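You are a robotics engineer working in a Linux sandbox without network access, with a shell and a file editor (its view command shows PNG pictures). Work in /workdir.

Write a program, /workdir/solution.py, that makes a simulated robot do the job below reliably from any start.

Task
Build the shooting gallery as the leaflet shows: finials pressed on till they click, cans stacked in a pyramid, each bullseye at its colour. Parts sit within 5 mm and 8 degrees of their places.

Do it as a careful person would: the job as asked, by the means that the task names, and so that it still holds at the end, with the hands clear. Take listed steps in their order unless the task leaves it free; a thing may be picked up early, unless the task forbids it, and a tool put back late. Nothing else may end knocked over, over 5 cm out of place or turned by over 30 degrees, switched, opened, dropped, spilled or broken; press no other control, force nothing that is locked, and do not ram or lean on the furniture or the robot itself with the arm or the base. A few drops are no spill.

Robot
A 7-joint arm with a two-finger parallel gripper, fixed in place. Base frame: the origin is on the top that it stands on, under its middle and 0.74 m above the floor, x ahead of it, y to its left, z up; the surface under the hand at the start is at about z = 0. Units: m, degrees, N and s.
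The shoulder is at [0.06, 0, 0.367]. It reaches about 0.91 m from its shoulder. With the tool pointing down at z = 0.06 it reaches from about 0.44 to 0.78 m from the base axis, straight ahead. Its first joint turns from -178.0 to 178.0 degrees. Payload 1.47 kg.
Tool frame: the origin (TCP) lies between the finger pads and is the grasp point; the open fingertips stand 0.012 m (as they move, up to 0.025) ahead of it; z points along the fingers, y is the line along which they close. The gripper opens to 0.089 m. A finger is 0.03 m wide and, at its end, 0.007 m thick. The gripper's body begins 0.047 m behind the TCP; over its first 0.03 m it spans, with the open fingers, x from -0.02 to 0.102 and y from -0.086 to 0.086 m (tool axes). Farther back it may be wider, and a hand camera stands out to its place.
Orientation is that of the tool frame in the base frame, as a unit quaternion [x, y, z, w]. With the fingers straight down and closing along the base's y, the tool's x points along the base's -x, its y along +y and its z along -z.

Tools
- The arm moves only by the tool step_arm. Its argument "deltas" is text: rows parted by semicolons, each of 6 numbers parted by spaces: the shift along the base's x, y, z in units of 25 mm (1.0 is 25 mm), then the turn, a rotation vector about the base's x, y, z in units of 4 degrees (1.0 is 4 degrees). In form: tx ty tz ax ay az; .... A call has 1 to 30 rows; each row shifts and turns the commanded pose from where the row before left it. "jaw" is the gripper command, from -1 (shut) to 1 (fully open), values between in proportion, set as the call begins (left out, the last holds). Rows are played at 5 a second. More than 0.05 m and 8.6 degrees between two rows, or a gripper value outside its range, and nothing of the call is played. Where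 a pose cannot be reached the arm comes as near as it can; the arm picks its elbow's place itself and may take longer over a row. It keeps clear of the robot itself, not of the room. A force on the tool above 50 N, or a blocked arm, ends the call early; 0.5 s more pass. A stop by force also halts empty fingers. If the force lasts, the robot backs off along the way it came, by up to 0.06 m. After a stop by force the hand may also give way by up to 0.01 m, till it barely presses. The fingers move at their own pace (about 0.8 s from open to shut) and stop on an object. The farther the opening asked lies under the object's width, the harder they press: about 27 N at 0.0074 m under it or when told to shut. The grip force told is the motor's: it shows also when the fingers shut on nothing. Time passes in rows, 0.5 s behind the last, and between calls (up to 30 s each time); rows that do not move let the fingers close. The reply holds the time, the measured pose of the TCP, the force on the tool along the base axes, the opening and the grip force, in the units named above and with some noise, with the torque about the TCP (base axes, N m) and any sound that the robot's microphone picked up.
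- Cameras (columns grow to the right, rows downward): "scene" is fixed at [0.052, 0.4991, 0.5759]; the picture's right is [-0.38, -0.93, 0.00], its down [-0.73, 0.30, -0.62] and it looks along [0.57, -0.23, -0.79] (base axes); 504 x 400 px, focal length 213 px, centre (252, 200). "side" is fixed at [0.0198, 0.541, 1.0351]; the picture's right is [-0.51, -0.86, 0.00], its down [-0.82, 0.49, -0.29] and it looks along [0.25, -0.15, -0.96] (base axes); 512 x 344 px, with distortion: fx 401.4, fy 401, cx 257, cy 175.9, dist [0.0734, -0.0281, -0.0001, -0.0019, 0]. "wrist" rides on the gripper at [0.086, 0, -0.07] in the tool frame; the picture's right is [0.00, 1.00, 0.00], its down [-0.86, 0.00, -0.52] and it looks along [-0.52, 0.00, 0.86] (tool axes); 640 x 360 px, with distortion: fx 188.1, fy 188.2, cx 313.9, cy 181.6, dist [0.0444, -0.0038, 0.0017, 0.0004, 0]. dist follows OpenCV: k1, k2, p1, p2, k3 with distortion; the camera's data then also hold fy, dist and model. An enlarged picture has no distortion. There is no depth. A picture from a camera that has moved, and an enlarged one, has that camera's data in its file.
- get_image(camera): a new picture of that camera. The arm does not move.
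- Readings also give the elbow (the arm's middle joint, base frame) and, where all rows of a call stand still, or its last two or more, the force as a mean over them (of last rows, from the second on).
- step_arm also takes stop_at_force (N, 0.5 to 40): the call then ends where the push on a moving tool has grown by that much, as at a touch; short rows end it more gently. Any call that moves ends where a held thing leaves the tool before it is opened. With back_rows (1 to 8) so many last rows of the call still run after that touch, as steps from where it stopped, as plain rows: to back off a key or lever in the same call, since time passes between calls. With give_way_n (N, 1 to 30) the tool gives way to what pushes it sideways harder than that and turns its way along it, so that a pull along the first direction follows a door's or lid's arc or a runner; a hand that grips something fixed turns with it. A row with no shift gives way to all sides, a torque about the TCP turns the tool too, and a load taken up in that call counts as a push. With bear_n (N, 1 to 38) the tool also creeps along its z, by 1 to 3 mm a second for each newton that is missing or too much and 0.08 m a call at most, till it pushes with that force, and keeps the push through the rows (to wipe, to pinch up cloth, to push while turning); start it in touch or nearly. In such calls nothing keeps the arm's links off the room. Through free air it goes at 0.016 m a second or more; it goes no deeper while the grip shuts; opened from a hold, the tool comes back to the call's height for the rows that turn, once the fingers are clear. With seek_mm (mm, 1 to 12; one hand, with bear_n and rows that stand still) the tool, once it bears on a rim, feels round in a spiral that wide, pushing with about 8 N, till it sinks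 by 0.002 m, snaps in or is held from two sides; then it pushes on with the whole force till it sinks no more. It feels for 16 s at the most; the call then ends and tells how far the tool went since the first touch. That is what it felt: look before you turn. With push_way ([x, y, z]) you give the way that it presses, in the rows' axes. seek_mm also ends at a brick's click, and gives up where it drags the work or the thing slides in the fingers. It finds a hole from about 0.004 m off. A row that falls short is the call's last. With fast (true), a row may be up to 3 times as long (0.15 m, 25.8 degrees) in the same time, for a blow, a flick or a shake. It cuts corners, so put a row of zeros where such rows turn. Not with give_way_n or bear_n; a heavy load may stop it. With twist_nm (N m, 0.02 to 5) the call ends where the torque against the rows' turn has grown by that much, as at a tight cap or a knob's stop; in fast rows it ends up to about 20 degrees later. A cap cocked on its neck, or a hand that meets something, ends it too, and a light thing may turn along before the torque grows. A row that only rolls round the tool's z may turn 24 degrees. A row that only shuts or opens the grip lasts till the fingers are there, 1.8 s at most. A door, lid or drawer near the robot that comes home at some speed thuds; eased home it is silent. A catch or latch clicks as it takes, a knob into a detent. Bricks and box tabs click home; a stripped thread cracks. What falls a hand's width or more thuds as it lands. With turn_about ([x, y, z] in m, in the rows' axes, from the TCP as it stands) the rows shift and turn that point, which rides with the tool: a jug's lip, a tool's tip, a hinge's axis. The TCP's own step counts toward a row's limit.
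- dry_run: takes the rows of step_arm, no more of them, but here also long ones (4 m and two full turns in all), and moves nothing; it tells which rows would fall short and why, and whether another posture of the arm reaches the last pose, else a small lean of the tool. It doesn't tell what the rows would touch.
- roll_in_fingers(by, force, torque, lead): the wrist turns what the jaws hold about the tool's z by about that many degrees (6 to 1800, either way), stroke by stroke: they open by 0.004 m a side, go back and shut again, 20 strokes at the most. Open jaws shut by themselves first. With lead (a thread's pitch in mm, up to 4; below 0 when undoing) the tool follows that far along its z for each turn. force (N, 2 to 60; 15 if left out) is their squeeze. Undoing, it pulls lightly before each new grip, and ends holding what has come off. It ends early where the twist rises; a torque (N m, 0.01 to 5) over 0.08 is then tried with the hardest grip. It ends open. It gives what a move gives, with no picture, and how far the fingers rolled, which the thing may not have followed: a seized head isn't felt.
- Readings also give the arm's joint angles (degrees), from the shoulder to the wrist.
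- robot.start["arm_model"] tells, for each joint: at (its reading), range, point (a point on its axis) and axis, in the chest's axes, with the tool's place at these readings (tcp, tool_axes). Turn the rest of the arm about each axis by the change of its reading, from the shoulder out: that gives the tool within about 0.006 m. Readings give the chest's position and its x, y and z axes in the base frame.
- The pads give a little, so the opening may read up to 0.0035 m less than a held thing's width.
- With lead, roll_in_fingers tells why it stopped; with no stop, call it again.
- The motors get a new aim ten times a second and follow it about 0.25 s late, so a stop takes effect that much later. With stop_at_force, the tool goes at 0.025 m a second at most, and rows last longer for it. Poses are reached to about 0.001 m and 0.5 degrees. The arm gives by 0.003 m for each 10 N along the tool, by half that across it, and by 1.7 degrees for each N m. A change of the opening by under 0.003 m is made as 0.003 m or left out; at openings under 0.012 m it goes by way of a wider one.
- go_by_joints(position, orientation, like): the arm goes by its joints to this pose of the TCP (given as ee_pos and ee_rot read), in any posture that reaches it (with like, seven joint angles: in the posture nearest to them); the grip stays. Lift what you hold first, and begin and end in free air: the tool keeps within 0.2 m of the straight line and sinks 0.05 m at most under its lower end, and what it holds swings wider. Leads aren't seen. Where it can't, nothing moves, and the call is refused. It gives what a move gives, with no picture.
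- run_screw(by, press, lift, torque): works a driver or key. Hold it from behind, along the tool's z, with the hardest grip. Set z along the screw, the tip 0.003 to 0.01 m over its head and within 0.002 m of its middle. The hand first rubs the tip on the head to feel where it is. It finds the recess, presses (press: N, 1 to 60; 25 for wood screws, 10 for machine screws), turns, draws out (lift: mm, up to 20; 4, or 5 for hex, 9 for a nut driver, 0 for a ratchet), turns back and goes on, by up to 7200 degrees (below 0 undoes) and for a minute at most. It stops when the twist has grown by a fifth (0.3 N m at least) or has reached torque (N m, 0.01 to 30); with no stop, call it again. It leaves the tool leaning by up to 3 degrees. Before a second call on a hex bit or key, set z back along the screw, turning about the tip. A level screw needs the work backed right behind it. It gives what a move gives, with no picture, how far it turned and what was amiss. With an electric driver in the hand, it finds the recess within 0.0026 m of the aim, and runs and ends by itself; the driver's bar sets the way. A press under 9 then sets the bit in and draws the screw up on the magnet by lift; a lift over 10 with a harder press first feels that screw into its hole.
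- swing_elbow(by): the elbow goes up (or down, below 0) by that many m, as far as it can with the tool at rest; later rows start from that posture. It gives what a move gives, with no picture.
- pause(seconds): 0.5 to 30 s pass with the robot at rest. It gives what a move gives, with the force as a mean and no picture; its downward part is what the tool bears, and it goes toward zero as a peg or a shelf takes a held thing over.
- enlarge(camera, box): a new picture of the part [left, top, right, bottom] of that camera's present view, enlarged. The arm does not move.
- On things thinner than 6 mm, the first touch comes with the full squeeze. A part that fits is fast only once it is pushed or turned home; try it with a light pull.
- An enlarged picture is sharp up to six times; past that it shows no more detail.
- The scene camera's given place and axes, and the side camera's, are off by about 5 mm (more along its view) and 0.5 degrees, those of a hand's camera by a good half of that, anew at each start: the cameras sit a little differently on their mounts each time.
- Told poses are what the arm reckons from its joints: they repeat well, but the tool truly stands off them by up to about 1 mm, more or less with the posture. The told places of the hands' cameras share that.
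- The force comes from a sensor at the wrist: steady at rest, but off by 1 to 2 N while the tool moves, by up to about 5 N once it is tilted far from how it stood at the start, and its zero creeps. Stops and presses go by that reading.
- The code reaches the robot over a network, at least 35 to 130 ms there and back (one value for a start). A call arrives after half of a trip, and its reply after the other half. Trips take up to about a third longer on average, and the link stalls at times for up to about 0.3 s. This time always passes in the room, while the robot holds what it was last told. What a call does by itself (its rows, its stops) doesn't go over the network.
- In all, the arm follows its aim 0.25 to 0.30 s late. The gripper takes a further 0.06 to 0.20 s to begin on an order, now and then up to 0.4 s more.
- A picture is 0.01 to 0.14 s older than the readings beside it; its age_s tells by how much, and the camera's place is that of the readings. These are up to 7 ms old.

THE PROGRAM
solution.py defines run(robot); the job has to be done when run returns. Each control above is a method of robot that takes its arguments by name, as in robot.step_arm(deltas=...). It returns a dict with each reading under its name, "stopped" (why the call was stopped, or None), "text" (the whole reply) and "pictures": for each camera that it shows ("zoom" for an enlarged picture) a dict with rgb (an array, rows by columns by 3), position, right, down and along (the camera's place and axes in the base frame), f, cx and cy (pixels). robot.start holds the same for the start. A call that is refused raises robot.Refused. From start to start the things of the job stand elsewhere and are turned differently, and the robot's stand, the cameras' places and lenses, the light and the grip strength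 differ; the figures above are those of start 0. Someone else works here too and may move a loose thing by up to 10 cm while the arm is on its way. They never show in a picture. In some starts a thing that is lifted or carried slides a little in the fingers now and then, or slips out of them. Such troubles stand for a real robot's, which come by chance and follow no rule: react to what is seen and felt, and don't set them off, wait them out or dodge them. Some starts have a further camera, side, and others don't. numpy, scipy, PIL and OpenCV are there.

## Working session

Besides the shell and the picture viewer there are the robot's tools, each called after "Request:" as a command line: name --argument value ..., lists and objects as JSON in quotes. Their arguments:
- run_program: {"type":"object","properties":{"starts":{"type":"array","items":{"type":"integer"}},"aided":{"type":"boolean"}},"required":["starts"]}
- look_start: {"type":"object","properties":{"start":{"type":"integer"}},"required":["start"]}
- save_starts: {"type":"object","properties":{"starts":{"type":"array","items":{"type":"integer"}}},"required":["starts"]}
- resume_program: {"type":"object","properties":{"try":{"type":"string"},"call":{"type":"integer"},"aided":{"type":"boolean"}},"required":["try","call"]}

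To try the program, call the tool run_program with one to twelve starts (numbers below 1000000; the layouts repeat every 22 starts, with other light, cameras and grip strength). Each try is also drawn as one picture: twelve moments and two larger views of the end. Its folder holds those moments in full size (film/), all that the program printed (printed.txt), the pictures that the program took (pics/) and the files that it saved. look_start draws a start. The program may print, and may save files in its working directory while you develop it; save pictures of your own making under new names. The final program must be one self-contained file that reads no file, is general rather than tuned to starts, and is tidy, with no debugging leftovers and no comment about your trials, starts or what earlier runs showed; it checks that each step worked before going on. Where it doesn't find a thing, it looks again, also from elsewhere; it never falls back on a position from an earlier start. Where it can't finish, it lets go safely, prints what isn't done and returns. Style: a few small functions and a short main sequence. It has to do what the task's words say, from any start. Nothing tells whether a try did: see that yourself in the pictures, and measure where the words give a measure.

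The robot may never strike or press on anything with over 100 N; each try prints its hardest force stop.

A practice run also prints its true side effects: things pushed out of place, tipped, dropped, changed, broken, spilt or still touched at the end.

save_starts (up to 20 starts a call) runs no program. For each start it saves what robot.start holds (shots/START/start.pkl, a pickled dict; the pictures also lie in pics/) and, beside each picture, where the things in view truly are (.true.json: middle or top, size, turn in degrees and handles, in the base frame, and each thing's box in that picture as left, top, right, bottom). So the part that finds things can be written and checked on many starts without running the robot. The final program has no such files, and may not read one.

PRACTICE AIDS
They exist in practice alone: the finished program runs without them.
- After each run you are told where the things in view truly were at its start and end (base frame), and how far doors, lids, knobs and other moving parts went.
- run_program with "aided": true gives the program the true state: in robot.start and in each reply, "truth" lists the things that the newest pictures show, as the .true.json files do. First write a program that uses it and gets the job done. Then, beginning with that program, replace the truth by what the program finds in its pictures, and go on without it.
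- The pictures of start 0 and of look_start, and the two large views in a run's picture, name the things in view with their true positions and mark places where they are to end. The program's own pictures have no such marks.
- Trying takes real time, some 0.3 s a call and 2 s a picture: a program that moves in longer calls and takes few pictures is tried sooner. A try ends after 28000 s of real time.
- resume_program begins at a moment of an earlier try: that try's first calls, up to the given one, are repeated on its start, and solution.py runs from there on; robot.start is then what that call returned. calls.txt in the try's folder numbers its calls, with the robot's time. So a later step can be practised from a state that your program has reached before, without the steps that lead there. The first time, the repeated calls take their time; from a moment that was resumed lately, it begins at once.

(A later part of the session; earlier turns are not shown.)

```bash
cd /workdir; cat src/a_geometry.py src/b_vision.py
```

```text
"""Builds the shooting gallery of the leaflet.

Lengths are in mm and angles in degrees; poses are 4x4 matrices.
Kit frame:  origin on the mat under the middle of the base board, x to the right, y to the back.
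Part frame: origin in the middle of the part's underside, z up.
Hand frame: origin between the shut fingertips, x toward the camera, y along the jaws, z toward the wrist.
"""
from dataclasses import dataclass
from functools import lru_cache
from itertools import chain, permutations, product

import cv2
import numpy as np
from numpy.linalg import inv, norm
from scipy.ndimage import grey_dilation, map_coordinates, maximum_filter
from scipy.optimize import least_squares
from scipy.spatial.transform import Rotation


class Trouble(Exception):
    """A step did not work."""


def must(stop):
    if stop:
        raise Trouble(f"the arm was {stop.split(';')[0]}")


# ---------------------------------------------------------------- poses and solids

def at(x=0.0, y=0.0, z=0.0):
    pose = np.eye(4)
    pose[:3, 3] = x, y, z
    return pose


def motion(six):
    """The pose for a shift and a rotation vector."""
    pose = at(*six[:3])
    pose[:3, :3] = Rotation.from_rotvec(np.array(six[3:], float), degrees=True).as_matrix()
    return pose


def turn(x=0.0, y=0.0, z=0.0):
    return motion([0, 0, 0, x, y, z])


def difference(start, end):
    """The shift and the rotation vector from one pose to another, along the outer axes."""
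    rotation = Rotation.from_matrix(end[:3, :3] @ start[:3, :3].T)
    return np.r_[end[:3, 3] - start[:3, 3], rotation.as_rotvec(degrees=True)]


def moved(pose, six):
    """The pose shifted, and turned about its own origin, along the outer axes."""
    return at(*pose[:3, 3]) @ motion(six) @ at(*-pose[:3, 3]) @ pose


def apply(pose, points):
    return np.asarray(points, float) @ pose[:3, :3].T + pose[:3, 3]


def heading(vector):
    return np.degrees(np.arctan2(vector[1], vector[0]))


def tilt(pose):
    return np.degrees(np.arccos(np.clip(pose[2, 2], -1, 1)))


def wrap(angle):
    return (angle + 180) % 360 - 180


def corners(xs, ys, zs):
    return np.array(list(product(xs, ys, zs)), float)


def ring(radius, z, x=0.0, y=0.0):
    angles = np.linspace(0, 2 * np.pi, 64, endpoint=False)
    return np.c_[x + radius * np.cos(angles), y + radius * np.sin(angles), np.full(64, float(z))]


@dataclass(eq=False)
class Solid:
    """A box, or a cylinder along its z."""
    pose: np.ndarray
    half: np.ndarray
    round: bool = False

    def put(self, pose):
        return Solid(pose @ self.pose, self.half, self.round)

    def distance(self, points):
        local = np.abs((points - self.pose[:3, 3]) @ self.pose[:3, :3])
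        if self.round:
            out = np.stack([np.hypot(local[..., 0], local[..., 1]), local[..., 2]], -1) - self.half[1:]
        else:
            out = local - self.half
        return norm(np.maximum(out, 0), axis=-1) + np.minimum(out.max(-1), 0)

    def hides(self, eye, points):
        back = inv(self.pose)
        origin = apply(back, eye)
        rays = apply(back, points) - origin + 1e-9
        ends = np.stack([(-self.half - origin) / rays, (self.half - origin) / rays])
        enter, leave = ends.min(0).max(-1), ends.max(0).min(-1)
        return (enter < leave) & (enter < 1) & (leave > 0)

    def skin(self, spacing):
        """Points on the surface."""
        grid = corners(*(np.linspace(-1, 1, int(np.ceil(2 * h / spacing)) + 1) for h in self.half))
        grid = grid[np.abs(grid).max(1) == 1]
        if self.round:
            grid[:, :2] *= np.abs(grid[:, :2]).max(1)[:, None] / (norm(grid[:, :2], axis=1)[:, None] + 1e-9)
        return apply(self.pose, grid * self.half)


def box(xs, ys, zs):
    limits = np.array([xs, ys, zs], float)
    return Solid(at(*limits.mean(1)), np.abs(limits[:, 1] - limits[:, 0]) / 2)


def cylinder(radius, zs, x=0.0, y=0.0):
    return Solid(at(x, y, np.mean(zs)), np.array([radius, radius, (zs[1] - zs[0]) / 2]), True)


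def span(half, middle=0.0):
    return middle - half, middle + half


# ---------------------------------------------------------------- pictures

TONES = np.array([[1 / 3, 1, 0.5], [1 / 3, -1, 0.5], [1 / 3, 0, -1]], np.float32)


def tones(rgb):
    """Brightness, redness and yellowness."""
    return np.asarray(rgb, np.float32) @ TONES


def hues(values):
    """Redness and yellowness as shares of the brightness."""
    return values[..., 1:] / (values[..., :1] + 10)


def told_camera(picture):
    pose = at(*1000 * np.asarray(picture["position"]))
    axes = np.column_stack([picture["right"], picture["down"], picture["along"]])
    pose[:3, :3] = Rotation.from_matrix(axes).as_matrix()
    return pose


class View:
    """A picture, the pose of its camera, and the solids that may block the sight."""

    def __init__(self, picture, camera, hand=None, blockers=()):
        self.picture, self.camera, self.hand, self.blockers = picture, camera, hand, list(blockers)
        self.size = np.array(picture["rgb"].shape[1::-1])
        self.tones = tones(cv2.GaussianBlur(picture["rgb"].astype(np.float32), (0, 0), 1.0))

    def project(self, points, camera=None):
        lens = self.picture
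        local = apply(inv(self.camera if camera is None else camera), points)
        x, y = np.moveaxis(np.clip(local[..., :2] / np.maximum(local[..., 2:], 1), -3, 3), -1, 0)
        k1, k2, p1, p2, _ = lens.get("dist", np.zeros(5))
        r = x * x + y * y
        gain = 1 + k1 * r + k2 * r * r
        x, y = x * gain + 2 * p1 * x * y + p2 * (r + 2 * x * x), y * gain + 2 * p2 * x * y + p1 * (r + 2 * y * y)
        return np.stack([lens["cx"] + lens["f"] * x - 0.5, lens["cy"] + lens.get("fy", lens["f"]) * y - 0.5], -1)

    def scale(self, points):
        """Pixels per mm at these points."""
        return self.picture["f"] / np.maximum(apply(inv(self.camera), points)[..., 2], 1)

    def sees(self, points):
        pixels = self.project(points)
        seen = ((pixels > 3) & (pixels < self.size - 4)).all(-1)
        for solid in self.blockers:
            seen[seen] = ~solid.hides(self.camera[:3, 3], points[seen])
        return seen

    def mask(self, solid):
        """The pixels that a solid covers."""
        hull = cv2.convexHull(np.rint(self.project(solid.skin(60))).astype(np.int32))
        return cv2.fillConvexPoly(np.zeros(self.size[::-1], np.uint8), hull, 1) > 0

    def sample(self, pixels):
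        where = [pixels[..., 1], pixels[..., 0]]
        return np.stack([map_coordinates(self.tones[..., i], where, order=1, mode="nearest") for i in range(3)], -1)


def level_grid(xs, ys, z, step):
    x, y = np.meshgrid(np.arange(*xs, step), np.arange(*ys, step))
    return np.stack([x, y, np.full(x.shape, z)], -1).astype(float)


# ---------------------------------------------------------------- fitting outlines to pictures

@dataclass
class Shape:
    """The hull of some points, and the kind of edge it shows: bright, dark, colour or any.

    only(points, eye) tells which points of the outline can be seen from the eye.
    """
    points: np.ndarray
    edge: str
    only: object = None


@dataclass
class Marks:
    """Points of an outline, their outward directions in a view, and the edge strength along those."""
    view: View
    points: np.ndarray
    pixels: np.ndarray
    normals: np.ndarray
    strength: np.ndarray
    scale: float


def outline(view, shape, pose):
    """Visible points on the shape's outline, and the outward direction at each in the picture."""
    pixels = view.project(apply(pose, shape.points))
    hull = cv2.convexHull(pixels.astype(np.float32), returnPoints=False)[:, 0]
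    hull = np.r_[hull, hull[0]]
    sides = np.diff(pixels[hull], axis=0)
    way = np.r_[0, np.cumsum(norm(sides, axis=1))]
    stations = np.arange(2, way[-1], np.clip(way[-1] / 120, 5, 12))
    side = np.searchsorted(way, stations) - 1
    first, last = shape.points[hull[side]], shape.points[hull[side + 1]]
    share = (stations - way[side]) / np.diff(way)[side]
    near, far = view.scale(apply(pose, first)), view.scale(apply(pose, last))
    points = first + (last - first) * (share * far / (share * far + (1 - share) * near))[:, None]
    normals = sides[side][:, ::-1] * [1, -1] / np.diff(way)[side][:, None]
    keep = view.sees(apply(pose, points))
    if shape.only is not None:
        keep &= shape.only(points, apply(inv(pose), view.camera[:3, 3]))
    return points[keep], normals[keep]


def edge_strength(view, pixels, normals, reach, edge):
    steps = np.arange(-reach - 1, reach + 2)[None, :, None]
    across = pixels[:, None] + steps * normals[:, None]
    along = 2 * normals[:, None, ::-1] * [1, -1]
    values = sum(view.sample(across + k * along) for k in (-1, 0, 1)) / 3
    change = values[:, :-2] - values[:, 2:]
    around = cv2.blur(values, (9, 1))[:, 1:-1]
    light = change[..., 0] / (around[..., 0] + 10)
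    colour = norm(change[..., 1:] - hues(around) * change[..., :1], axis=-1) / (around[..., 0] + 10)
    return {"bright": light.clip(0), "dark": (-light).clip(0), "colour": colour,
            "any": np.hypot(light, colour)}[edge]


def gather(views, shapes, pose, reach):
    marks = []
    for view, shape in product(views, shapes):
        points, normals = outline(view, shape, pose)
        if len(points):
            placed = apply(pose, points)
            pixels, scale = view.project(placed), float(np.median(view.scale(placed)))
            strength = edge_strength(view, pixels, normals, int(np.clip(reach * scale, 3, 200)), shape.edge)
            marks.append(Marks(view, points, pixels, normals, strength, scale))
    return marks


def sensitivity(mark, pose, frame):
    """How far each mark moves outward, in pixels, for each of the six motions of the frame."""
    local = inv(frame) @ pose
    shifted = [mark.view.project(apply(frame @ motion(step) @ local, mark.points)) for step in np.eye(6) * 0.05]
    return ((np.array(shifted) - mark.pixels) * mark.normals).sum(-1).T / 0.05


def nearest_edges(mark):
    """The strongest edge at each mark, in pixels outward, and whether it is distinct."""
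    rows, reach = np.arange(len(mark.points)), mark.strength.shape[1] // 2
    best = mark.strength[:, 1:-1].argmax(1) + 1
    before, peak, after = (mark.strength[rows, best + k] for k in (-1, 0, 1))
    fine = np.clip((after - before) / (2 * np.maximum(2 * peak - before - after, 1e-6)), -1, 1)
    return best - reach + fine, (peak > 0.035) & (peak >= before) & (peak >= after)


def search_step(marks, slopes, offset, spread, blur, random):
    """The best of many random motions, judged on edges that are blurred by so many mm."""
    count = sum(len(m.points) for m in marks)
    weight = sum((s / m.scale).T @ (s / m.scale) for m, s in zip(marks, slopes)) / count
    root = np.linalg.cholesky(inv(weight / (1.6 * blur) ** 2 + np.diag(spread ** -2)))
    tries = np.r_[np.zeros((1, 6)), random.uniform(-2, 2, (1500, 6)) @ root.T]
    score = -0.008 * (((offset + tries) / spread) ** 2).sum(1)
    for mark, slope in zip(marks, slopes):
        width, reach = max(blur * mark.scale, 1.5), mark.strength.shape[1] // 2
        bump = -0.5 * (np.arange(-int(1.5 * width), int(1.5 * width) + 1)[None] / width) ** 2
        merit = grey_dilation(mark.strength / (mark.strength + 0.08), structure=bump, mode="constant")
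        index = np.clip(np.rint(tries @ slope.T).astype(int) + reach, 0, 2 * reach)
        score += merit[np.arange(len(slope)), index].sum(1) / count
    return tries[score.argmax()]


def polish_step(marks, slopes, offset, spread):
    """A robust least-squares motion, and the share of marks that lie on an edge."""
    found = [nearest_edges(mark) for mark in marks]
    units = [np.hypot(0.12 * mark.scale, 0.5) for mark in marks]
    slope = np.concatenate([s / unit for s, unit in zip(slopes, units)])
    gap = np.concatenate([shift / unit for (shift, _), unit in zip(found, units)])
    distinct = np.concatenate([flag for _, flag in found])
    step = np.zeros(6)
    for _ in range(6):
        weight = 0.2 * distinct / (1 + ((gap - slope @ step) / 2) ** 2) ** 2
        step = np.linalg.solve((slope.T * weight) @ slope + np.diag(spread ** -2),
                               (slope.T * weight) @ gap - offset / spread ** 2)
    return step, np.mean(distinct & (np.abs(gap - slope @ step) < 2.5))


def fit(views, shapes, pose, spread, frame=None):
    """Moves the shapes from a guessed pose onto the edges in the views.

    spread tells how far off the guess may be, along and about the axes of the frame.
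    Returns the pose and the share of the visible outline that was found.
    """
    spread, offset = np.maximum(np.array(spread, float), 1e-3), np.zeros(6)
    frame = pose if frame is None else frame
    local, random, quality = inv(frame) @ pose, np.random.default_rng(0), 0.0
    widest = max(spread[:3].max() / 1.6, 1.0)
    for blur in [*np.geomspace(widest, 0.3, 5), 0, 0, 0]:
        marks = gather(views, shapes, frame @ local, max(6 * blur, 0.8))
        if sum(len(m.points) for m in marks) < 12:
            return pose, 0.0
        slopes = [sensitivity(mark, frame @ local, frame) for mark in marks]
        if blur:
            step = search_step(marks, slopes, offset, spread, blur, random)
        else:
            step, quality = polish_step(marks, slopes, offset, spread)
        frame, offset = frame @ motion(step), offset + step
    return frame @ local, quality
```

```bash
cd /workdir; cat src/c_kit.py src/d_arm.py
```

```text
# ---------------------------------------------------------------- the kit

BOARD_TOP, BLOCK_TOP, HOLE_FLOOR, POST_TOP = 18, 36, 3.5, 128.5
PAD = 15.5
DOTS = (-90, -30, 30, 90)
MAT, BOARD = box(span(350), (-122, 175), (-3, 0)), box(span(145), span(80), (0, BOARD_TOP))
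BLOCK = box(span(54), span(18, -2), (BOARD_TOP, BLOCK_TOP))
TABLE = box(span(1500), span(1500), (-100, -3))
LEAFLET = box(span(210), (0, 60), (0, 302)).put(at(0, 202, -3) @ turn(x=-27.3))
TUB = box((382, 620), (-31, 280), (-3, 68))
SURROUND, LABEL = box(span(157), span(92), (0, 12)), box(span(53), span(9, -107), span(0.1))
ROOM = [TABLE, MAT, BOARD, BLOCK, SURROUND, LEAFLET, TUB, box(span(1500), (400, 500), (0, 1500))]


def dot(x):
    return Shape(ring(7.8, BOARD_TOP, x, -68), "colour")


BOARD_SHAPES = [
    *map(dot, DOTS),
    *(Shape(ring(12.5, BLOCK_TOP, x, -2), "dark") for x in (-29, 0, 29)),
    *(Shape(ring(14.5, BLOCK_TOP, x, -2), "bright") for x in (-29, 0, 29)),
    Shape(corners(span(145), span(80), [BOARD_TOP]), "any")]


def ground(points):
    """The height of the surface under each point."""
    tops = [np.where((np.abs(points[..., :2] - solid.pose[:2, 3]) < solid.half[:2]).all(-1),
                     solid.pose[2, 3] + solid.half[2], -3) for solid in (MAT, BOARD, BLOCK)]
    return np.max(tops, axis=0)


@dataclass(eq=False)
class Rest:
    """A way in which a part stands or lies on a level surface.

    pose:   the part's pose over the origin
    yaws:   the headings at which it is searched for
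    shapes: the outlines that it shows
    grips:  poses of the fingertips over the origin, each with a cost
    """
    pose: np.ndarray
    yaws: range
    shapes: list
    grips: list


@dataclass(eq=False)
class Kind:
    """A sort of part.

    turns:  motions that leave it looking the same
    rests:  how it may stand or lie, upright first
    holder: what keeps it upright on the mat at first
    rolls:  by how much the jaws may be askew as they close on it
    """
    name: str
    solids: list
    turns: list
    rests: list
    holder: list = ()
    rolls: tuple = (0,)

    def __post_init__(self):
        self.skin = np.concatenate([solid.skin(6) for solid in self.solids])

    def cloud(self, pose):
        return apply(pose, self.skin)

    def rest(self, pose):
        return min(self.rests, key=lambda rest: tilt(pose @ inv(rest.pose)))

    def stance(self, pose):
        """The frame of the surface on which it would rest in this pose."""
        return pose @ inv(self.rest(pose).pose)

    def alike(self, pose):
        """The poses that look the same and have the same side up."""
        level = self.rest(pose).pose
        return [pose @ turned for turned in self.turns if tilt(level @ turned @ inv(level)) < 1]

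    def width(self, grip):
        """How far apart the jaws are when they hold it."""
        solid, axis = self.solids[0], np.abs(grip[:3, 1] @ self.solids[0].pose[:3, :3])
        return 2 * solid.half[axis.argmax()]


@dataclass(eq=False)
class Part:
    """A part, and other poses that it may have instead."""
    kind: Kind
    colour: str
    pose: np.ndarray
    rivals: list = ()

    @property
    def solids(self):
        return [solid.put(self.pose) for solid in self.kind.solids]


def grips(height, leans, offsets=(0,), yaws=(0,), cost=0.0):
    """Hand poses with the pads' lowest corner at this height, leaning and shifted toward the camera."""
    return [(turn(z=yaw) @ at(offset, 0, height + PAD * abs(np.sin(np.radians(lean)))) @ turn(y=lean),
             cost + abs(lean) / 40 + abs(offset) / 60) for lean, offset, yaw in product(leans, offsets, yaws)]


def tipping_grips(height, x, z, leans=range(30, 61, 5)):
    """Hand poses that lean toward +x, so as to tip a part up. The edge of the fingertips passes through (x, z)."""
    return [(at(x + (z - height) / np.tan(np.radians(lean)), 0, height) @ turn(y=lean) @ at(-PAD) @ turn(z=yaw),
             1 + abs(lean - 45) / 40) for lean, yaw in product(leans, (0, 180))]


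def yaw_turns(step, flips=()):
    return [flip @ turn(z=yaw) for flip in (np.eye(4), *flips) for yaw in range(0, 360, step)]


def upside_down(height):
    return at(z=height) @ turn(x=180)


def lying(radius, middle, roll=0):
    """The pose of a part that lies with its top toward +x."""
    return at(-middle, 0, radius) @ turn(y=90) @ turn(z=roll)


def near_side(points, eye):
    return (points[:, :2] * (eye[:2] - points[:, :2])).sum(1) > 0


def face_ring(radius, y):
    return apply(at(z=43) @ turn(x=90), ring(radius, -y))


UPRIGHT, ANY_WAY = np.eye(4), (0, 180)

POST_SHAPES = [
    Shape(corners(span(12), span(14), [0, 125]), "any"),
    Shape(corners(span(12), span(14), [125]), "any",
          lambda points, eye: (eye[2] > 130) & ((points[:, 0] < 4) | (np.abs(points[:, 1]) > 7))),
    Shape(np.r_[ring(4.2, 125, -4), ring(4.2, 145, -4), ring(2.2, 149, -4)], "any"),
    Shape(corners([12], span(3.5), [0, 118]), "dark", lambda points, eye: (eye[0] > 30) & (points[:, 2] < 115))]
POST = Kind("post", [box(span(12), span(14), (0, 125)), cylinder(4.2, (125, 149), -4)], [UPRIGHT], [
    Rest(UPRIGHT, range(0, 360, 45), POST_SHAPES, grips(100, range(-30, 31, 10), yaws=(0, 90, 180, 270))),
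    *(Rest(lying(radius, 62, roll), range(0, 360, 6), POST_SHAPES,
           tipping_grips(4, 25, 12) + tipping_grips(4, 5, 12) + grips(6, (-20, 0, 20), (-30, 0, 30), ANY_WAY))
      for radius, roll in ((12, 0), (14, 90), (12, 180), (14, 270)))],
    [box(span(20), span(22), (0, 12))])

SLAT_OUTLINE = Shape(np.r_[corners(span(114.5), span(3), [2, 34]), corners(span(112.5), span(3), [0, 36])], "colour")
SLAT_TOP = Shape(corners(span(113.5), span(3), [36]), "any")
SLAT = Kind("slat", [box(span(114.5), span(3), (0, 36))], yaw_turns(180, [upside_down(36)]), [
    Rest(UPRIGHT, range(0, 180, 2), [SLAT_OUTLINE, SLAT_TOP],
         grips(16, range(-20, 21, 5), (20, 30)) + grips(16, range(-20, 21, 5), (-70, -55, -35, 50, 70), cost=0.7)),
    Rest(at(0, 18, 3) @ turn(x=90), range(0, 180, 3), [SLAT_OUTLINE], grips(1, [0], (-60, -30, 0, 30, 60)))],
    [box(span(6, x), span(11), (0, 12)) for x in (-85, 85)], (0, *range(-9, 0), *range(1, 10)))

BEAM = Kind("beam", [box(span(140), span(14), (0, 12))], yaw_turns(180), [
    Rest(UPRIGHT, range(0, 180, 3),
         [Shape(corners(span(140), span(14), [0, 12]), "colour"), *(Shape(ring(6.5, 12, x), "dark") for x in (-124, 124))],
         grips(2.5, range(-15, 16, 5), (-90, -80, -70, 35, 50, 70, 80, 90)))], rolls=(0, -3, 3, -6, 6))

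FINIAL_OUTLINE = Shape(np.r_[ring(10.5, 0), ring(10.5, 12), ring(9, 18)], "any")
FINIAL = Kind("finial", [cylinder(10.5, (0, 18))], yaw_turns(10), [
    Rest(UPRIGHT, range(1), [Shape(ring(9, 18), "bright"), FINIAL_OUTLINE],
         grips(3, range(-35, 36, 5), (-6, 0, 6)) + grips(6, range(-20, 21, 10), (-6, 0, 6), cost=0.5)),
    Rest(lying(10.5, 9), range(0, 360, 45), [FINIAL_OUTLINE],
         tipping_grips(1.5, -4, 10.5) + grips(2, range(-30, 31, 10), (-5, 0, 5), ANY_WAY)),
    Rest(upside_down(18), range(1), [Shape(ring(10.5, 0), "bright"), Shape(ring(5, 0), "dark"), FINIAL_OUTLINE],
         tipping_grips(1.5, 0, 9) + grips(4, range(-30, 31, 10)))])

CAN_BAND = [Shape(ring(12.5, z), "colour", near_side) for z in (6, 22)]
CAN = Kind("can", [cylinder(12.5, (0, 28))], yaw_turns(10, [upside_down(28)]), [
    Rest(UPRIGHT, range(1), [Shape(ring(12, 28), "bright"), *CAN_BAND], grips(3.5, range(-40, 41, 5), (-6, 0, 3, 6))),
    Rest(lying(12.5, 14), range(0, 180, 30), [Shape(np.r_[ring(12.5, 0), ring(12.5, 28)], "any"), *CAN_BAND],
         tipping_grips(2, -3, 12.5) + grips(3, range(-30, 31, 10), (-6, 0, 6)))])

BULLSEYE_SHAPES = [
    Shape(np.r_[face_ring(20, -3), face_ring(20, 3)], "colour", lambda points, _: points[:, 2] > 26),
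    Shape(corners(span(7), span(3), [0, 24]), "any", lambda points, _: points[:, 2] < 21)]
BULLSEYE = Kind(
    "bullseye", [cylinder(20, span(3)).put(at(z=43) @ turn(x=90)), box(span(7), span(3), (0, 25))], yaw_turns(180), [
        Rest(UPRIGHT, range(0, 180, 15), BULLSEYE_SHAPES, grips(42, range(-30, 31, 10))),
        Rest(lying(3, 43, 90), range(0, 360, 30), BULLSEYE_SHAPES, tipping_grips(1, -2.5, 3.5) + grips(1, [0], yaws=ANY_WAY)),
        Rest(at(z=20) @ turn(y=72) @ at(z=-43), range(0, 360, 15), BULLSEYE_SHAPES, tipping_grips(8, 0, 16, range(20, 56, 5)))],
    [box(span(15), span(11), (0, 12))], (0, -4, 4, -7, 7, -10, 10))


@dataclass(eq=False)
class Seat:
    """A place for a part.

    depth:  how far it is let down into its guides
    push:   the force that brings it home, in N
    shapes: outlines to aim by
    """
    kind: Kind
    colour: str
    pose: np.ndarray
    depth: float = 0
    push: float = 3
    shapes: list = ()
    part: Part = None


def hole(x, y, half_x, half_y):
    """The two rims of a chamfered hole in the board."""
    return [Shape(corners(span(half_x + grow, x), span(half_y + grow, y), [BOARD_TOP - 1.2 + grow]), "any")
            for grow in (0, 1.2)]


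def peg(x):
    tip = ring(2.2, POST_TOP + 24, x, 54)
    return [Shape(np.r_[ring(4.2, POST_TOP + 12, x, 54), ring(4.2, POST_TOP + 20, x, 54), tip], "any"), Shape(tip, "any")]


def leaflet(side, dots):
    """The seats in the leaflet's order. Each row of cans begins at this side, 1 for right and -1 for left."""
    slats, rows = zip(("green", "teal", "blue"), BOARD_TOP + 36 * np.arange(3)), [(29, 0, -29), (14.5, -14.5), (0,)]
    return [
        *(Seat(POST, "wood", at(x, 54, HOLE_FLOOR) @ turn(z=yaw), BOARD_TOP - HOLE_FLOOR, 10, hole(x, 54, 12.2, 14.2))
          for x, yaw in ((-120, 0), (120, 180))),
        *(Seat(SLAT, colour, at(0, 54, z), POST_TOP - z, 5) for colour, z in slats),
        Seat(BEAM, "red", at(0, 54, POST_TOP), 24, 6),
        *(Seat(FINIAL, "white", at(x, 54, POST_TOP + 12), 12, 5, peg(x)) for x in (-124, 124)),
        *(Seat(CAN, "orange", at(side * x, -2, BLOCK_TOP + 28 * row)) for row, xs in enumerate(rows) for x in xs),
        *(Seat(BULLSEYE, colour, at(x, -52, HOLE_FLOOR), BOARD_TOP - HOLE_FLOOR, 6, [*hole(x, -52, 7.3, 3.3), dot(x)])
          for colour, x in zip(dots, DOTS))]


# ---------------------------------------------------------------- the arm

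TOOL = at(z=25) @ turn(x=180)
MOUNT = at(86, 0, 95) @ turn(y=31.08) @ turn(z=-90) @ turn(x=180)
WIDEST = 88.8
SHOULDER, NEAREST, FARTHEST = np.array([60.0, 0.0, 367.0]), 225, 720
STAND = [box(span(140), (-132, 215), (68, 100)), cylinder(85, (0, 68)), cylinder(80, (100, 480), 60),
         cylinder(40, (100, 1100), -105, 170)]


def finger_rise(opening):
    """The fingertips move on an arc: how far they stand back at this opening."""
    return (opening / 2 - 10) ** 2 / 91


def finger_solids(opening):
    half, rise = opening / 2, finger_rise(opening)
    pieces = [(PAD, 0, 7.5, 0, 39), (9, 7.5, 13.5, 8, 39), (14, 4, 17, 39, 72)]
    return [box(span(x), (side * (half + inner), side * (half + outer)), (rise + low, rise + high))
            for side in (-1, 1) for x, inner, outer, low, high in pieces]


@lru_cache
def hand_cloud(opening):
    """Points on the hand, with the radius of the ball that each stands for."""
    half, rise = opening / 2, finger_rise(opening)
    elbow = [np.interp(opening, [6, 25, 40, 89], values) for values in ([56, 65, 70, 87], [64, 68, 72, 92])]
    joints = np.array([(half + 15, rise + 42), (half + 26, rise + 55), elbow, (52, elbow[1] + 30)])
    link = np.concatenate([np.linspace(a, b, 6) for a, b in zip(joints, joints[1:])])
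    fine = [solid.skin(6) for solid in finger_solids(opening)]
    fine += [np.c_[np.full(len(link), x), side * link[:, 0], link[:, 1]] for x in (-7, 7) for side in (-1, 1)]
    fine.append(box(span(14), span(14), span(14)).put(at(92, 0, 107) @ turn(y=36)).skin(7))
    coarse = [box((-20, 27), span(52), (72, 105)), box((-33, 37), span(52), (105, 165)),
              box((-58, -30), span(18), (105, 147)), box((35, 90), span(6), (120, 150))]
    fine, coarse = np.concatenate(fine), np.concatenate([solid.skin(13) for solid in coarse])
    wrist = np.linspace([0, 0, 190], [0, 0, 340], 6)
    return np.r_[fine, coarse, wrist], np.repeat([0, 2, 55], [len(fine), len(coarse), len(wrist)])


class Arm:
    """The robot, moved and read in the kit frame."""

    def __init__(self, robot):
        self.robot, self.reading, self.kit = robot, robot.start, np.eye(4)
        self.lens = robot.start["pictures"]["wrist"]
        self.mount, self.heard = MOUNT, ""

    @property
    def hand(self):
        tool = at(*1000 * np.asarray(self.reading["ee_pos"]))
        tool[:3, :3] = Rotation.from_quat(self.reading["ee_rot"]).as_matrix()
        return inv(self.kit) @ tool @ inv(TOOL)

    @property
    def opening(self):
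        return 1000 * self.reading["opening"]

    @property
    def shoulder(self):
        return apply(inv(self.kit), SHOULDER)

    def stretch(self, hand):
        """How far the wrist is from the shoulder."""
        return norm(apply(hand, [0, 0, 272]) - self.shoulder)

    def within_reach(self, hand, margin=0):
        """The pose, shifted toward or away from the shoulder if it is too far or too near."""
        x, y, z = apply(hand, [0, 0, 272]) - self.shoulder
        stretch = np.clip(norm([x, y, z]), NEAREST + margin, FARTHEST - margin)
        return at(*np.array([x, y]) * (np.sqrt(stretch ** 2 - z ** 2) / np.hypot(x, y) - 1)) @ hand

    def outward(self, hand):
        return heading(apply(hand, [0, 0, 272]) - self.shoulder)

    def swing(self, hand):
        """How far the camera is turned away from pointing outward. The last joint ends at 175 degrees."""
        return wrap(self.outward(hand) - heading(hand[:, 0]))

    def between(self, start, end, spacing):
        """Poses along the straight line, turning the way that the last joint allows."""
        yaws = [heading(start[:, 0]), heading(end[:, 0])]
        yaw = wrap(self.outward(end) - self.outward(start)) - self.swing(end) + self.swing(start)
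        leans = [turn(z=-angle) @ at(*-pose[:3, 3]) @ pose for angle, pose in zip(yaws, (start, end))]
        lean, shift = difference(*leans), end[:3, 3] - start[:3, 3]
        count = int(np.ceil(max(norm(shift) / spacing, (abs(yaw) + norm(lean)) / min(spacing / 3, 8), 1)))
        return [at(*start[:3, 3] + share * shift) @ turn(z=yaws[0] + share * yaw) @ motion(share * lean) @ leans[0]
                for share in np.arange(1, count + 1) / count]

    def rows(self, poses, longest=45):
        tools, rows = [self.kit @ pose @ TOOL for pose in [self.hand, *poses]], []
        for step in map(difference, tools, tools[1:]):
            count = int(max(norm(step[:3]) / longest, norm(step[3:]) / longest / 0.18)) + 1
            rows += [" ".join(f"{value:.4f}" for value in step / count / np.repeat([25, 4], 3))] * count
        return rows

    def play(self, rows, **options):
        """Returns why the robot stopped early, if it did."""
        for first in range(0, len(rows), 30):
            self.reading = self.robot.step_arm(deltas=";".join(rows[first:first + 30]), **options)
            self.heard += self.reading.get("heard") or ""
            if self.reading["stopped"]:
                return self.reading["stopped"]

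    def follow(self, poses, **options):
        return self.play(self.rows([*poses, poses[-1]]), **options)

    def move(self, hand, spacing=30, **options):
        return self.follow(self.between(self.hand, hand, spacing), **options)

    def settle(self, hand, point):
        """Corrects the pose in small steps until this point of the hand frame is where it should be."""
        for _ in range(3):
            if norm(apply(self.hand, point) - apply(hand, point)) > 0.45:
                self.follow([hand])

    def reaches(self, poses):
        """Asks the robot whether it can go through these poses."""
        steps = [pose for a, b in zip([self.hand, *poses], poses) for pose in self.between(a, b, 100)[::-5][::-1]]
        return "would fall short" not in self.robot.dry_run(deltas=";".join(self.rows(steps, 500)))

    def open_to(self, opening):
        self.play(["0 0 0 0 0 0"] * 3, jaw=float(np.clip(2 * opening / WIDEST - 1, -1, 1)))

    def holds(self, width):
        return self.reading["finger_force"] > 8 and -4 < self.opening - width < 3

    def wrist_view(self, picture):
        hand = self.hand
        hand[:3, :3] = (inv(self.kit) @ told_camera(picture) @ inv(MOUNT))[:3, :3]
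        palm = box((-20, 27), span(self.opening / 2 + 45), (70, 165))
        return View(picture, hand @ self.mount, hand, [solid.put(hand) for solid in (*finger_solids(self.opening + 1), palm)])

    def look(self, points=None):
        """A picture from the hand's camera, enlarged round the points if any are given."""
        size = np.array(self.lens["rgb"].shape[1::-1])
        if points is not None:
            pixels = View(self.lens, self.hand @ self.mount).project(points).clip(0, size)
            half = size * np.clip(((np.ptp(pixels, axis=0) + 16) / size).max(), 1 / 6, 1) / 2
            middle = np.clip((pixels.min(0) + pixels.max(0)) / 2, half, size - half)
        if points is None or half[0] > 0.4 * size[0]:
            return self.wrist_view(self.robot.get_image(camera="wrist")["pictures"]["wrist"])
        frame = [int(value) for value in np.r_[middle - half, middle + half]]
        return self.wrist_view(self.robot.enlarge(camera="wrist", box=frame)["pictures"]["zoom"])
```

```bash
cd /workdir; cat src/e_setup.py src/g_search.py src/h_bench.py
```

```text
# ---------------------------------------------------------------- finding the board and calibrating the camera

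def correlate(layer, points, weights, step):
    """For each cell of a level grid, the weighted sum of the layer at these offsets."""
    cells = np.rint(points[:, :2] / step).astype(int)
    reach = np.abs(cells).max()
    kernel = np.zeros((2 * reach + 1, 2 * reach + 1), np.float32)
    np.add.at(kernel, (cells[:, 1] + reach, cells[:, 0] + reach), weights)
    return cv2.filter2D(layer.astype(np.float32), -1, kernel, borderType=cv2.BORDER_CONSTANT)


def board_guesses(view, reach, yaws):
    """Poses at which the view shows a wooden board on a blue mat, the likeliest first."""
    step = reach / 150
    grid = level_grid(span(reach), span(reach), 18, step)
    yellowness, seen = hues(view.sample(view.project(grid)))[..., 1], view.sees(grid)
    woodiness = seen * np.tanh(5 * (yellowness - np.percentile(yellowness[seen], [1, 97]).mean()))
    points = level_grid(span(380), (-155, 175), 0, step).reshape(-1, 3)
    mat, board, block = (box(xs, ys, span(1)).distance(points) < 0 for xs, ys in (
        (span(350), (-122, 175)), (span(148), span(83)), (span(54), span(18))))
    areas = [(0.3, ~mat), (0.7, board & ~block), (-0.8, mat & ~board), (-0.2, block)]
    weights = sum(weight * area / area.sum() for weight, area in areas)
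    guesses = []
    for yaw in yaws:
        score = correlate(woodiness, apply(turn(z=yaw), points), weights, step)
        x, y, _ = grid.reshape(-1, 3)[score.argmax()]
        guesses.append((score.max(), at(x, y, 11) @ turn(z=yaw)))
    return [pose for _, pose in sorted(guesses, key=lambda guess: -guess[0])]


def viewpoint(arm, x, y, height, yaw, lean=0):
    """A hand pose within reach from which the camera, at this height, looks down on the place."""
    hand = at(x, y, height) @ turn(z=yaw) @ at(height * np.tan(np.radians(13 + lean / 2))) @ turn(y=lean)
    return arm.within_reach(hand @ at(*-MOUNT[:3, 3]), 40)


def find_board(arm):
    """Sets the arm's kit frame from a fixed camera's picture, and checks it from above."""
    for name in ("scene", "side", "wrist"):
        if name not in arm.robot.start["pictures"]:
            continue
        picture = arm.robot.get_image(camera=name)["pictures"][name]
        arm.kit = board_guesses(View(picture, told_camera(picture)), 900, range(-180, 180, 3))[0]
        arm.move(viewpoint(arm, 0, 0, 365, arm.outward(np.eye(4))), 40, jaw=1)
        arm.reading = arm.robot.swing_elbow(by=0.4)
        view = arm.look()
        guess = board_guesses(view, 450, np.r_[-6:7:2, 174:187:2])[0] @ at(z=-11)
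        pose, quality = fit([view], BOARD_SHAPES, guess, [5, 5, 8, 0, 0, 2])
        print('board', name, difference(np.eye(4), guess), difference(np.eye(4), pose), quality)  # dev
        if quality > 0.6:
            arm.kit = arm.kit @ pose
            return View(view.picture, inv(pose) @ view.camera)
    raise Trouble("the base board was not found")


def sightings(view, shapes, pose):
    """Points of the shapes, the pixels at which their edges are seen, and the edges' normals."""
    pose, quality = fit([view], shapes, pose, [4, 4, 4, 0.4, 0.4, 0.6])
    print('sighting', difference(np.eye(4), pose), quality)  # dev
    found = []
    for mark in gather([view], shapes, pose, 0.8):
        shift, distinct = nearest_edges(mark)
        found.append([a[distinct] for a in (mark.points, mark.pixels + shift[:, None] * mark.normals, mark.normals)])
    return [view, *map(np.concatenate, zip(*found))]


def pad_shapes(opening):
    """The tip edges and the far edges of the pads' inner faces, for wide open jaws."""
    def straight(points, _):
        return (np.abs(points[:, 0]) < 10) & (points[:, 2] < 14) | (points[:, 0] < -15) & (points[:, 2] > 17)
    return [Shape(corners(span(15.7), [side * (opening / 2 + 0.7)], [13.2, 36]), "dark", straight) for side in (-1, 1)]


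def calibrate(arm):
    """Works out where the camera sits on the hand, and where the board lies, from three sides."""
    board, pads, shapes = [], [], pad_shapes(arm.opening)
    for swing in (-100, 0, 100):
        arm.move(viewpoint(arm, 0, -25, 245, arm.outward(np.eye(4)) - swing), 40)
        arm.open_to(WIDEST)
        board.append(sightings(arm.look(corners(span(100), (-78, 20), [18])), BOARD_SHAPES, np.eye(4)))
        picture = arm.look(apply(arm.hand, np.concatenate([shape.points for shape in shapes]))).picture
        pads.append(sightings(View(picture, arm.mount), shapes, np.eye(4)))

    def corrections(values):
        return arm.mount @ motion(values[:6]), motion([*values[6:9], 0, 0, values[9]])

    def misses(values):
        mount, kit = corrections(values)
        cameras = [inv(kit) @ view.hand @ mount for view, *_ in board] + [mount] * len(pads)
        gaps = [((view.project(points, camera) - pixels) * normals).sum(1) / view.scale(points) / 0.2
                for (view, points, pixels, normals), camera in zip(board + pads, cameras)]
        return np.concatenate([*gaps, values[:3] / 3, values[3:6] / 0.3])

    start = least_squares(misses, np.zeros(10), loss="soft_l1").x
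    result = least_squares(misses, start, loss="cauchy")
    arm.mount, kit = corrections(result.x)
    arm.kit = arm.kit @ kit
    print('calibrated', result.x, 'rms', np.median(np.abs(result.fun)) * 0.2, 'kit', difference(np.eye(4), arm.kit))  # dev


# ---------------------------------------------------------------- searching for parts

PALETTE = {"wood": (160, 0.07, 0.33), "brown": (80, 0.22, 0.48), "mat": (95, -0.17, -0.05), "black": (35, -0.05, 0),
           "white": (170, -0.05, 0.06), "orange": (80, 0.6, 0.9), "red": (85, 0.8, 0.5), "yellow": (110, 0.14, 0.8),
           "green": (65, -0.65, 0.22), "teal": (95, -0.5, -0.16), "blue": (80, -0.28, -0.6)}
CELL, STOREY = 3, 6


def white_balance(view):
    """Gains that give the board its own colour."""
    points = level_grid(span(100), (25, 70), BOARD_TOP, 5).reshape(-1, 3)
    columns, rows = np.rint(view.project(points[view.sees(points)])).astype(int).T
    return np.array([180, 170, 125]) / np.median(view.picture["rgb"][rows, columns], axis=0)


def colour_shares(view, gains):
    """For each colour of the palette, how much each pixel is like it.

    Wood and white count for less where the background has that colour anyway.
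    """
    values = tones(cv2.GaussianBlur(view.picture["rgb"], (0, 0), 0.8) * gains)
    pixels = np.concatenate([0.2 * np.log(values[..., :1] + 10), hues(values)], -1)
    palette = np.array([(0.2 * np.log(light + 10), *hue) for light, *hue in PALETTE.values()], np.float32)
    gaps = ((pixels[..., None, :] - palette) ** 2).sum(-1)
    shares = np.exp((gaps.min(-1, keepdims=True) - gaps) / 0.012)
    shares = dict(zip(PALETTE, np.moveaxis(shares / shares.sum(-1, keepdims=True), -1, 0)))
    shares["wood"] = (shares["wood"] + shares["brown"]) * np.where(view.mask(MAT) & ~view.mask(SURROUND), 1, 0.35)
    shares["white"] = shares["white"] * np.where(view.mask(LABEL), 0.35, 1)
    shares["orange"] = shares["orange"] + shares["white"]
    return shares


def dot_colours(view, gains):
    """The colours of the dots on the board, from left to right."""
    columns, rows = np.rint(view.project(corners(DOTS, [-68], [BOARD_TOP]))).astype(int).T
    shares = colour_shares(view, gains)
    return max(permutations(("yellow", "red", "blue", "green")),
               key=lambda order: sum(shares[colour][row, column] ** 0.2 for colour, row, column in zip(order, rows, columns)))


class Survey:
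    """Several views of the table, and the colours on which they agree at each place and height."""

    def __init__(self, views, gains):
        self.views, self.grid = views, level_grid(span(480), (-270, 360), 0, CELL)
        self.grid[..., 2] = ground(self.grid)
        self.shares = [colour_shares(view, gains) for view in views]
        self.sight = lru_cache(None)(lambda z: self.sights(self.grid + [0, 0, z]))
        self.own, self.blocked = [view.blockers for view in views], -1

    def block(self, solids):
        """Takes into account that these solids hide what is behind them."""
        if len(solids) != self.blocked:
            for view, own in zip(self.views, self.own):
                view.blockers = [*own, *solids]
            self.blocked = len(solids)
            self.sight.cache_clear()

    def sights(self, points):
        """For each view, how well it sees the points, and at which pixels."""
        found = []
        for view in self.views:
            rays = view.camera[:3, 3] - points
            weight = view.sees(points) * (rays[..., 2] / norm(rays, axis=-1)) ** 3 * min(1, view.picture["f"] / 400)
            pixels = np.rint(view.project(points).clip(0, view.size - 1))
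            found.append((weight.astype(np.float32), pixels.astype(np.int16)))
        return found

    def likeness(self, colour, sights):
        """Near 1 where all views show the colour, and about 0.1 where none does."""
        logs = sum(weight * np.log(0.1 + 0.9 * shares[colour][pixels[..., 1], pixels[..., 0]])
                   for shares, (weight, pixels) in zip(self.shares, sights))
        return np.exp((logs - 0.05) / (sum(weight for weight, _ in sights) + 0.02)).astype(np.float32)

    def filling(self, solid, layer):
        """For each cell, how well a colour fills the solid and ends round it, if it is put there."""
        skin = solid.skin(20)
        xs, ys = (np.arange(-reach, reach + 1) * CELL for reach in np.abs(skin[:, :2]).max(0) // CELL + 4)
        zs = range(int(skin[:, 2].min() + 1 + STOREY) // STOREY * STOREY - 1, int(skin[:, 2].max()) + 1, STOREY)
        gap = solid.distance(corners(xs, ys, zs)).reshape(len(xs), len(ys), -1).T
        inside, around = gap < -0.5, (gap > 3) & (gap < 10)
        kernels = inside / inside.sum() - around / around.sum()
        return sum(cv2.filter2D(layer(z), -1, kernel) for z, kernel in zip(zs, kernels))

    def guesses(self, kind, colour, allowed, count):
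        """For the likeliest places, yields a score and the poses that such a part could have there."""
        layer = lru_cache(None)(lambda z: self.likeness(colour, self.sight(z)))
        scores = {rest: np.array([self.filling(kind.solids[0].put(turn(z=yaw) @ rest.pose), layer) for yaw in rest.yaws])
                  for rest in kind.rests}
        best = np.max([score.max(0) for score in scores.values()], axis=0)
        peaks = np.argwhere((best == maximum_filter(best, 7)) & (best > 0.12))
        for peak in sorted(map(tuple, peaks), key=lambda peak: -best[peak])[:80]:
            near, poses = tuple(slice(max(index - 3, 0), index + 4) for index in peak), []
            for rest, score in scores.items():
                cells = score[(slice(None), *near)].reshape(len(score), -1)
                top = cells.max(1)
                distinct = top == maximum_filter(top, 1 + 2 * (25 // rest.yaws.step), mode="wrap")
                poses += [at(*self.grid[near].reshape(-1, 3)[cells[i].argmax()]) @ turn(z=rest.yaws[i]) @ rest.pose
                          for i in np.flatnonzero(distinct & (top > 0.7 * best[peak]))]
            print('   peak', round(float(best[peak]), 2), self.grid[peak], len(poses)) if VERBOSE else 0  # dev
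            poses = list(filter(allowed, poses))
            if poses and count:
                count -= 1
                yield best[peak], poses

    def refine(self, kind, colour, pose, views, propped):
        """How well the edges and the colour bear a pose out, and the pose fitted to the views."""
        rest, cloud = kind.rest(pose), kind.cloud(pose)[::7]
        views = [view for view in views if view.picture["f"] > 220 and view.sees(cloud).mean() > 0.15]
        twist = rest.yaws.step / 2 if len(rest.yaws) > 1 else 0
        spread = [7, 7, 8, 14, 8, twist + 2] if propped else [7, 7, 0.7, 0, 0, twist]
        for share in (1, 0.5):
            pose, quality = fit(views, rest.shapes, pose, share * np.array(spread), pose @ inv(rest.pose))
            if quality < 0.25:
                break
        cloud = kind.cloud(pose)
        if (cloud[:, 2] - ground(cloud)).min() < -4:
            quality /= 2
        core = Solid(pose @ kind.solids[0].pose, kind.solids[0].half - 1.5, kind.solids[0].round)
        agreement = self.likeness(colour, self.sights(core.skin(4))).mean()
        print('          q %.2f a %.2f' % (quality, agreement), difference(np.eye(4), pose).round()) if VERBOSE > 1 else 0  # dev
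        return quality * min(1.0, 1.6 * agreement) - 0.08 * propped, pose

    def rank(self, kind, colour, poses, views, propped=False):
        return sorted((self.refine(kind, colour, pose, views, propped) for pose in poses), key=lambda result: -result[0])


VERBOSE = False  # dev
# ---------------------------------------------------------------- what is where

def clearance(points, solids, radii=0.0):
    """The least gap between the points, or balls round them, and the solids; 30 mm counts as plenty."""
    radii = np.broadcast_to(radii, points.shape[:-1])
    middle = points.reshape(-1, 3).mean(0)
    reach = (norm(points - middle, axis=-1) + radii).max() + 30
    return min([30, *((solid.distance(points) - radii).min() for solid in solids if solid.distance(middle) < reach)])


class Bench:
    """The arm, the room and the parts, as far as they are known."""

    def __init__(self, arm, board_view):
        self.arm, self.gains, self.parts, self.holders = arm, white_balance(board_view), [], []
        self.fixed = ROOM + [solid.put(inv(arm.kit)) for solid in STAND]
        self.seats = leaflet(1 if arm.shoulder[0] > 0 else -1, dot_colours(board_view, self.gains))

    def solids(self, without=None):
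        return self.fixed + self.holders + [solid for part in self.parts if part is not without for solid in part.solids]

    def next_seat(self):
        return next((seat for seat in self.seats if not seat.part), None)

    def loose(self, kind, colour):
        seated = [seat.part for seat in self.seats]
        return [part for part in self.parts if (part.kind, part.colour) == (kind, colour) and part not in seated]

    def route(self, end, load):
        """Poses that lead up, across and down, no higher than is needed to pass everything."""
        arm, routes = self.arm, []
        start, solids = arm.hand, self.solids(load[0] if load else None)
        points, radii = hand_cloud(round(arm.opening))
        if load:
            cloud = load[0].kind.cloud(load[1])
            points, radii = np.r_[points, cloud], np.r_[radii, np.zeros(len(cloud))]

        def gap(poses):
            return min(clearance(apply(pose, points), solids, radii) for pose in poses)

        for aside, rise in product((0, 55), range(0, 260, 15)):
            height, out = max(start[2, 3], end[2, 3]) + rise, at(y=aside) @ start
            stops = [start, out, *(arm.within_reach(at(z=height - pose[2, 3]) @ pose) for pose in (out, end)), end]
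            legs = [arm.between(a, b, 15) for a, b in zip(stops, stops[1:])]
            legs[2] = [arm.within_reach(pose) for pose in legs[2]]
            worst = gap(legs[2]) - 10
            routes.append((min(worst, gap(legs[0] + legs[1] + legs[3]) - 1) if worst > -8 else worst, legs))
            if routes[-1][0] >= 0:
                break
        worst, legs = max(routes, key=lambda route: route[0])
        print('travel', aside, rise, round(worst, 1), end[:3, 3])  # dev
        if worst < -6:
            raise Trouble("there is no free way for the hand")
        return [pose for leg in legs for pose in [*leg[::-2][::-1], leg[-1]]]

    def travel(self, end, opening=None, load=None):
        """Brings the hand to a pose, either with this opening or with a load: a part and its pose in the hand."""
        arm = self.arm
        if opening and opening < arm.opening - 2:
            arm.open_to(opening)
        must(arm.follow(self.route(end, load)))
        if opening and opening > arm.opening + 2:
            arm.open_to(opening)

    def look(self, points, without=None):
        """One close picture of the points, or two if they stretch far."""
        arm = self.arm
        whole = View(arm.lens, arm.hand @ arm.mount)
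        points = points[whole.sees(points)]
        if len(points) < 2:
            return []
        rows = whole.project(points)[:, 1]
        groups = [rows <= rows.mean(), rows > rows.mean()] if np.ptp(rows) > 170 else [rows > 0]
        views = [arm.look(points[group]) for group in groups]
        for view in views:
            view.blockers += self.solids(without)[5:]
        return views

    def survey(self):
        views = []
        for x, y in [(-270, -30), (-270, 150), (-90, 150), (-90, -30), (90, -30), (90, 150), (270, 150), (270, -30)]:
            self.travel(viewpoint(self.arm, x, y, 330, 90, -20), WIDEST)
            views += [self.arm.look(corners(span(190, x), span(115, y), [0])), self.arm.look()]
        _pk.dump(([(v.picture, v.camera, v.hand) for v in views], self.arm.kit, self.arm.mount), open('survey.pkl', 'wb'))  # dev
        return Survey(views, self.gains)

    def inspect(self, survey, kind, colour, poses):
        """Looks at a doubtful place from three sides, and also tries the part propped up on something."""
        cloud, views = np.concatenate([kind.cloud(pose) for pose in poses]), []
        x, y, _ = cloud.mean(0)
        for right, back in ((-75, -45), (75, -45), (0, 80)):
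            self.travel(viewpoint(self.arm, x + right, min(y + back, 190), 330, 90, -20), WIDEST)
            views.append(self.arm.look(corners(*zip(cloud.min(0) - 12, cloud.max(0) + 12))))
            views[-1].blockers += self.solids()[5:]
        fits = survey.rank(kind, colour, poses, views)
        if fits[0][0] < 0.75:
            fits += survey.rank(kind, colour, [at(z=6) @ pose for _, pose in fits[:8]], views, True)
        fits.sort(key=lambda result: -result[0])
        print('inspect', kind.name, colour, round(x), round(y), ' '.join('%d:%.2f' % (kind.rests.index(kind.rest(p)), q) for q, p in fits[:5])); _shot(views, kind.rest(fits[0][1]).shapes, fits[0][1])  # dev
        return fits

    def room_for(self, kind, pose):
        """Whether such a part could have this pose, given what is known to be there."""
        others = [solid for solid in self.solids()[4:] if solid not in self.holders] + [box(span(205), (205, 400), span(50))]
        return np.mean(np.min([solid.distance(kind.cloud(pose)) for solid in others], axis=0) < 1) < 0.25

    def accept(self, kind, colour, fits, least):
        """Adds the part to the known ones if its best fit is good enough."""
        merit, pose = fits[0]
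        if merit < least or not self.room_for(kind, pose):
            return False
        rivals = [pose]
        for worth, other in fits:
            if worth > 0.65 * merit and all(norm(difference(other, same)) > 25 for r in rivals for same in kind.alike(r)):
                rivals.append(other)
        self.parts.append(Part(kind, colour, pose, rivals[1:5]))
        print('find', kind.name, colour, '%.2f' % merit, 'rest', kind.rests.index(kind.rest(pose)), difference(np.eye(4), kind.stance(pose)).round(), ' '.join('%d:%.2f' % (kind.rests.index(kind.rest(p)), q) for q, p in fits[1:4]), 'rivals', len(rivals) - 1)  # dev
        return True

    def find(self, survey, kind, colour):
        """Looks for as many parts of this sort as are still needed."""
        seats, doubtful = [seat for seat in self.seats if (seat.kind, seat.colour, seat.part) == (kind, colour, None)], []
        survey.block([LEAFLET, TUB] + [solid for solid in self.solids()[len(ROOM):] if solid.skin(99)[:, 2].max() > 70])
        guesses = chain(survey.guesses(kind, colour, lambda pose: self.room_for(kind, pose), len(seats) + 7),
                        [(0.3, [seat.pose]) for seat in seats if seat is self.next_seat()])
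        for score, poses in guesses:
            fits = survey.rank(kind, colour, poses, survey.views)
            print('      ', ' '.join('%d:%.2f' % (kind.rests.index(kind.rest(p)), q) for q, p in fits[:8])) if VERBOSE else 0  # dev
            if not self.accept(kind, colour, fits, 0.58 if tilt(fits[0][1]) < 1 else 0.8):
                doubtful.append((score + fits[0][0], [pose for _, pose in fits[:3]] + poses))
            if len(self.loose(kind, colour)) == len(seats):
                return
        for _, poses in sorted(doubtful, key=lambda place: -place[0])[:5]:
            if len(self.loose(kind, colour)) < len(seats) and self.room_for(kind, poses[0]):
                self.accept(kind, colour, self.inspect(survey, kind, colour, poses), 0.42)

    def take_stock(self):
        """Forgets where the loose parts were and finds them anew, the large ones first."""
        survey = self.survey()
        self.parts = [seat.part for seat in self.seats if seat.part]
        sorts = {(seat.kind, seat.colour) for seat in self.seats if not seat.part}
        for kind, colour in sorted(sorts, key=lambda sort: (-norm(sort[0].solids[0].half), sort[1])):
            self.find(survey, kind, colour)
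        self.holders = self.holders or [solid.put(part.pose) for part in self.parts for solid in part.kind.holder]
```

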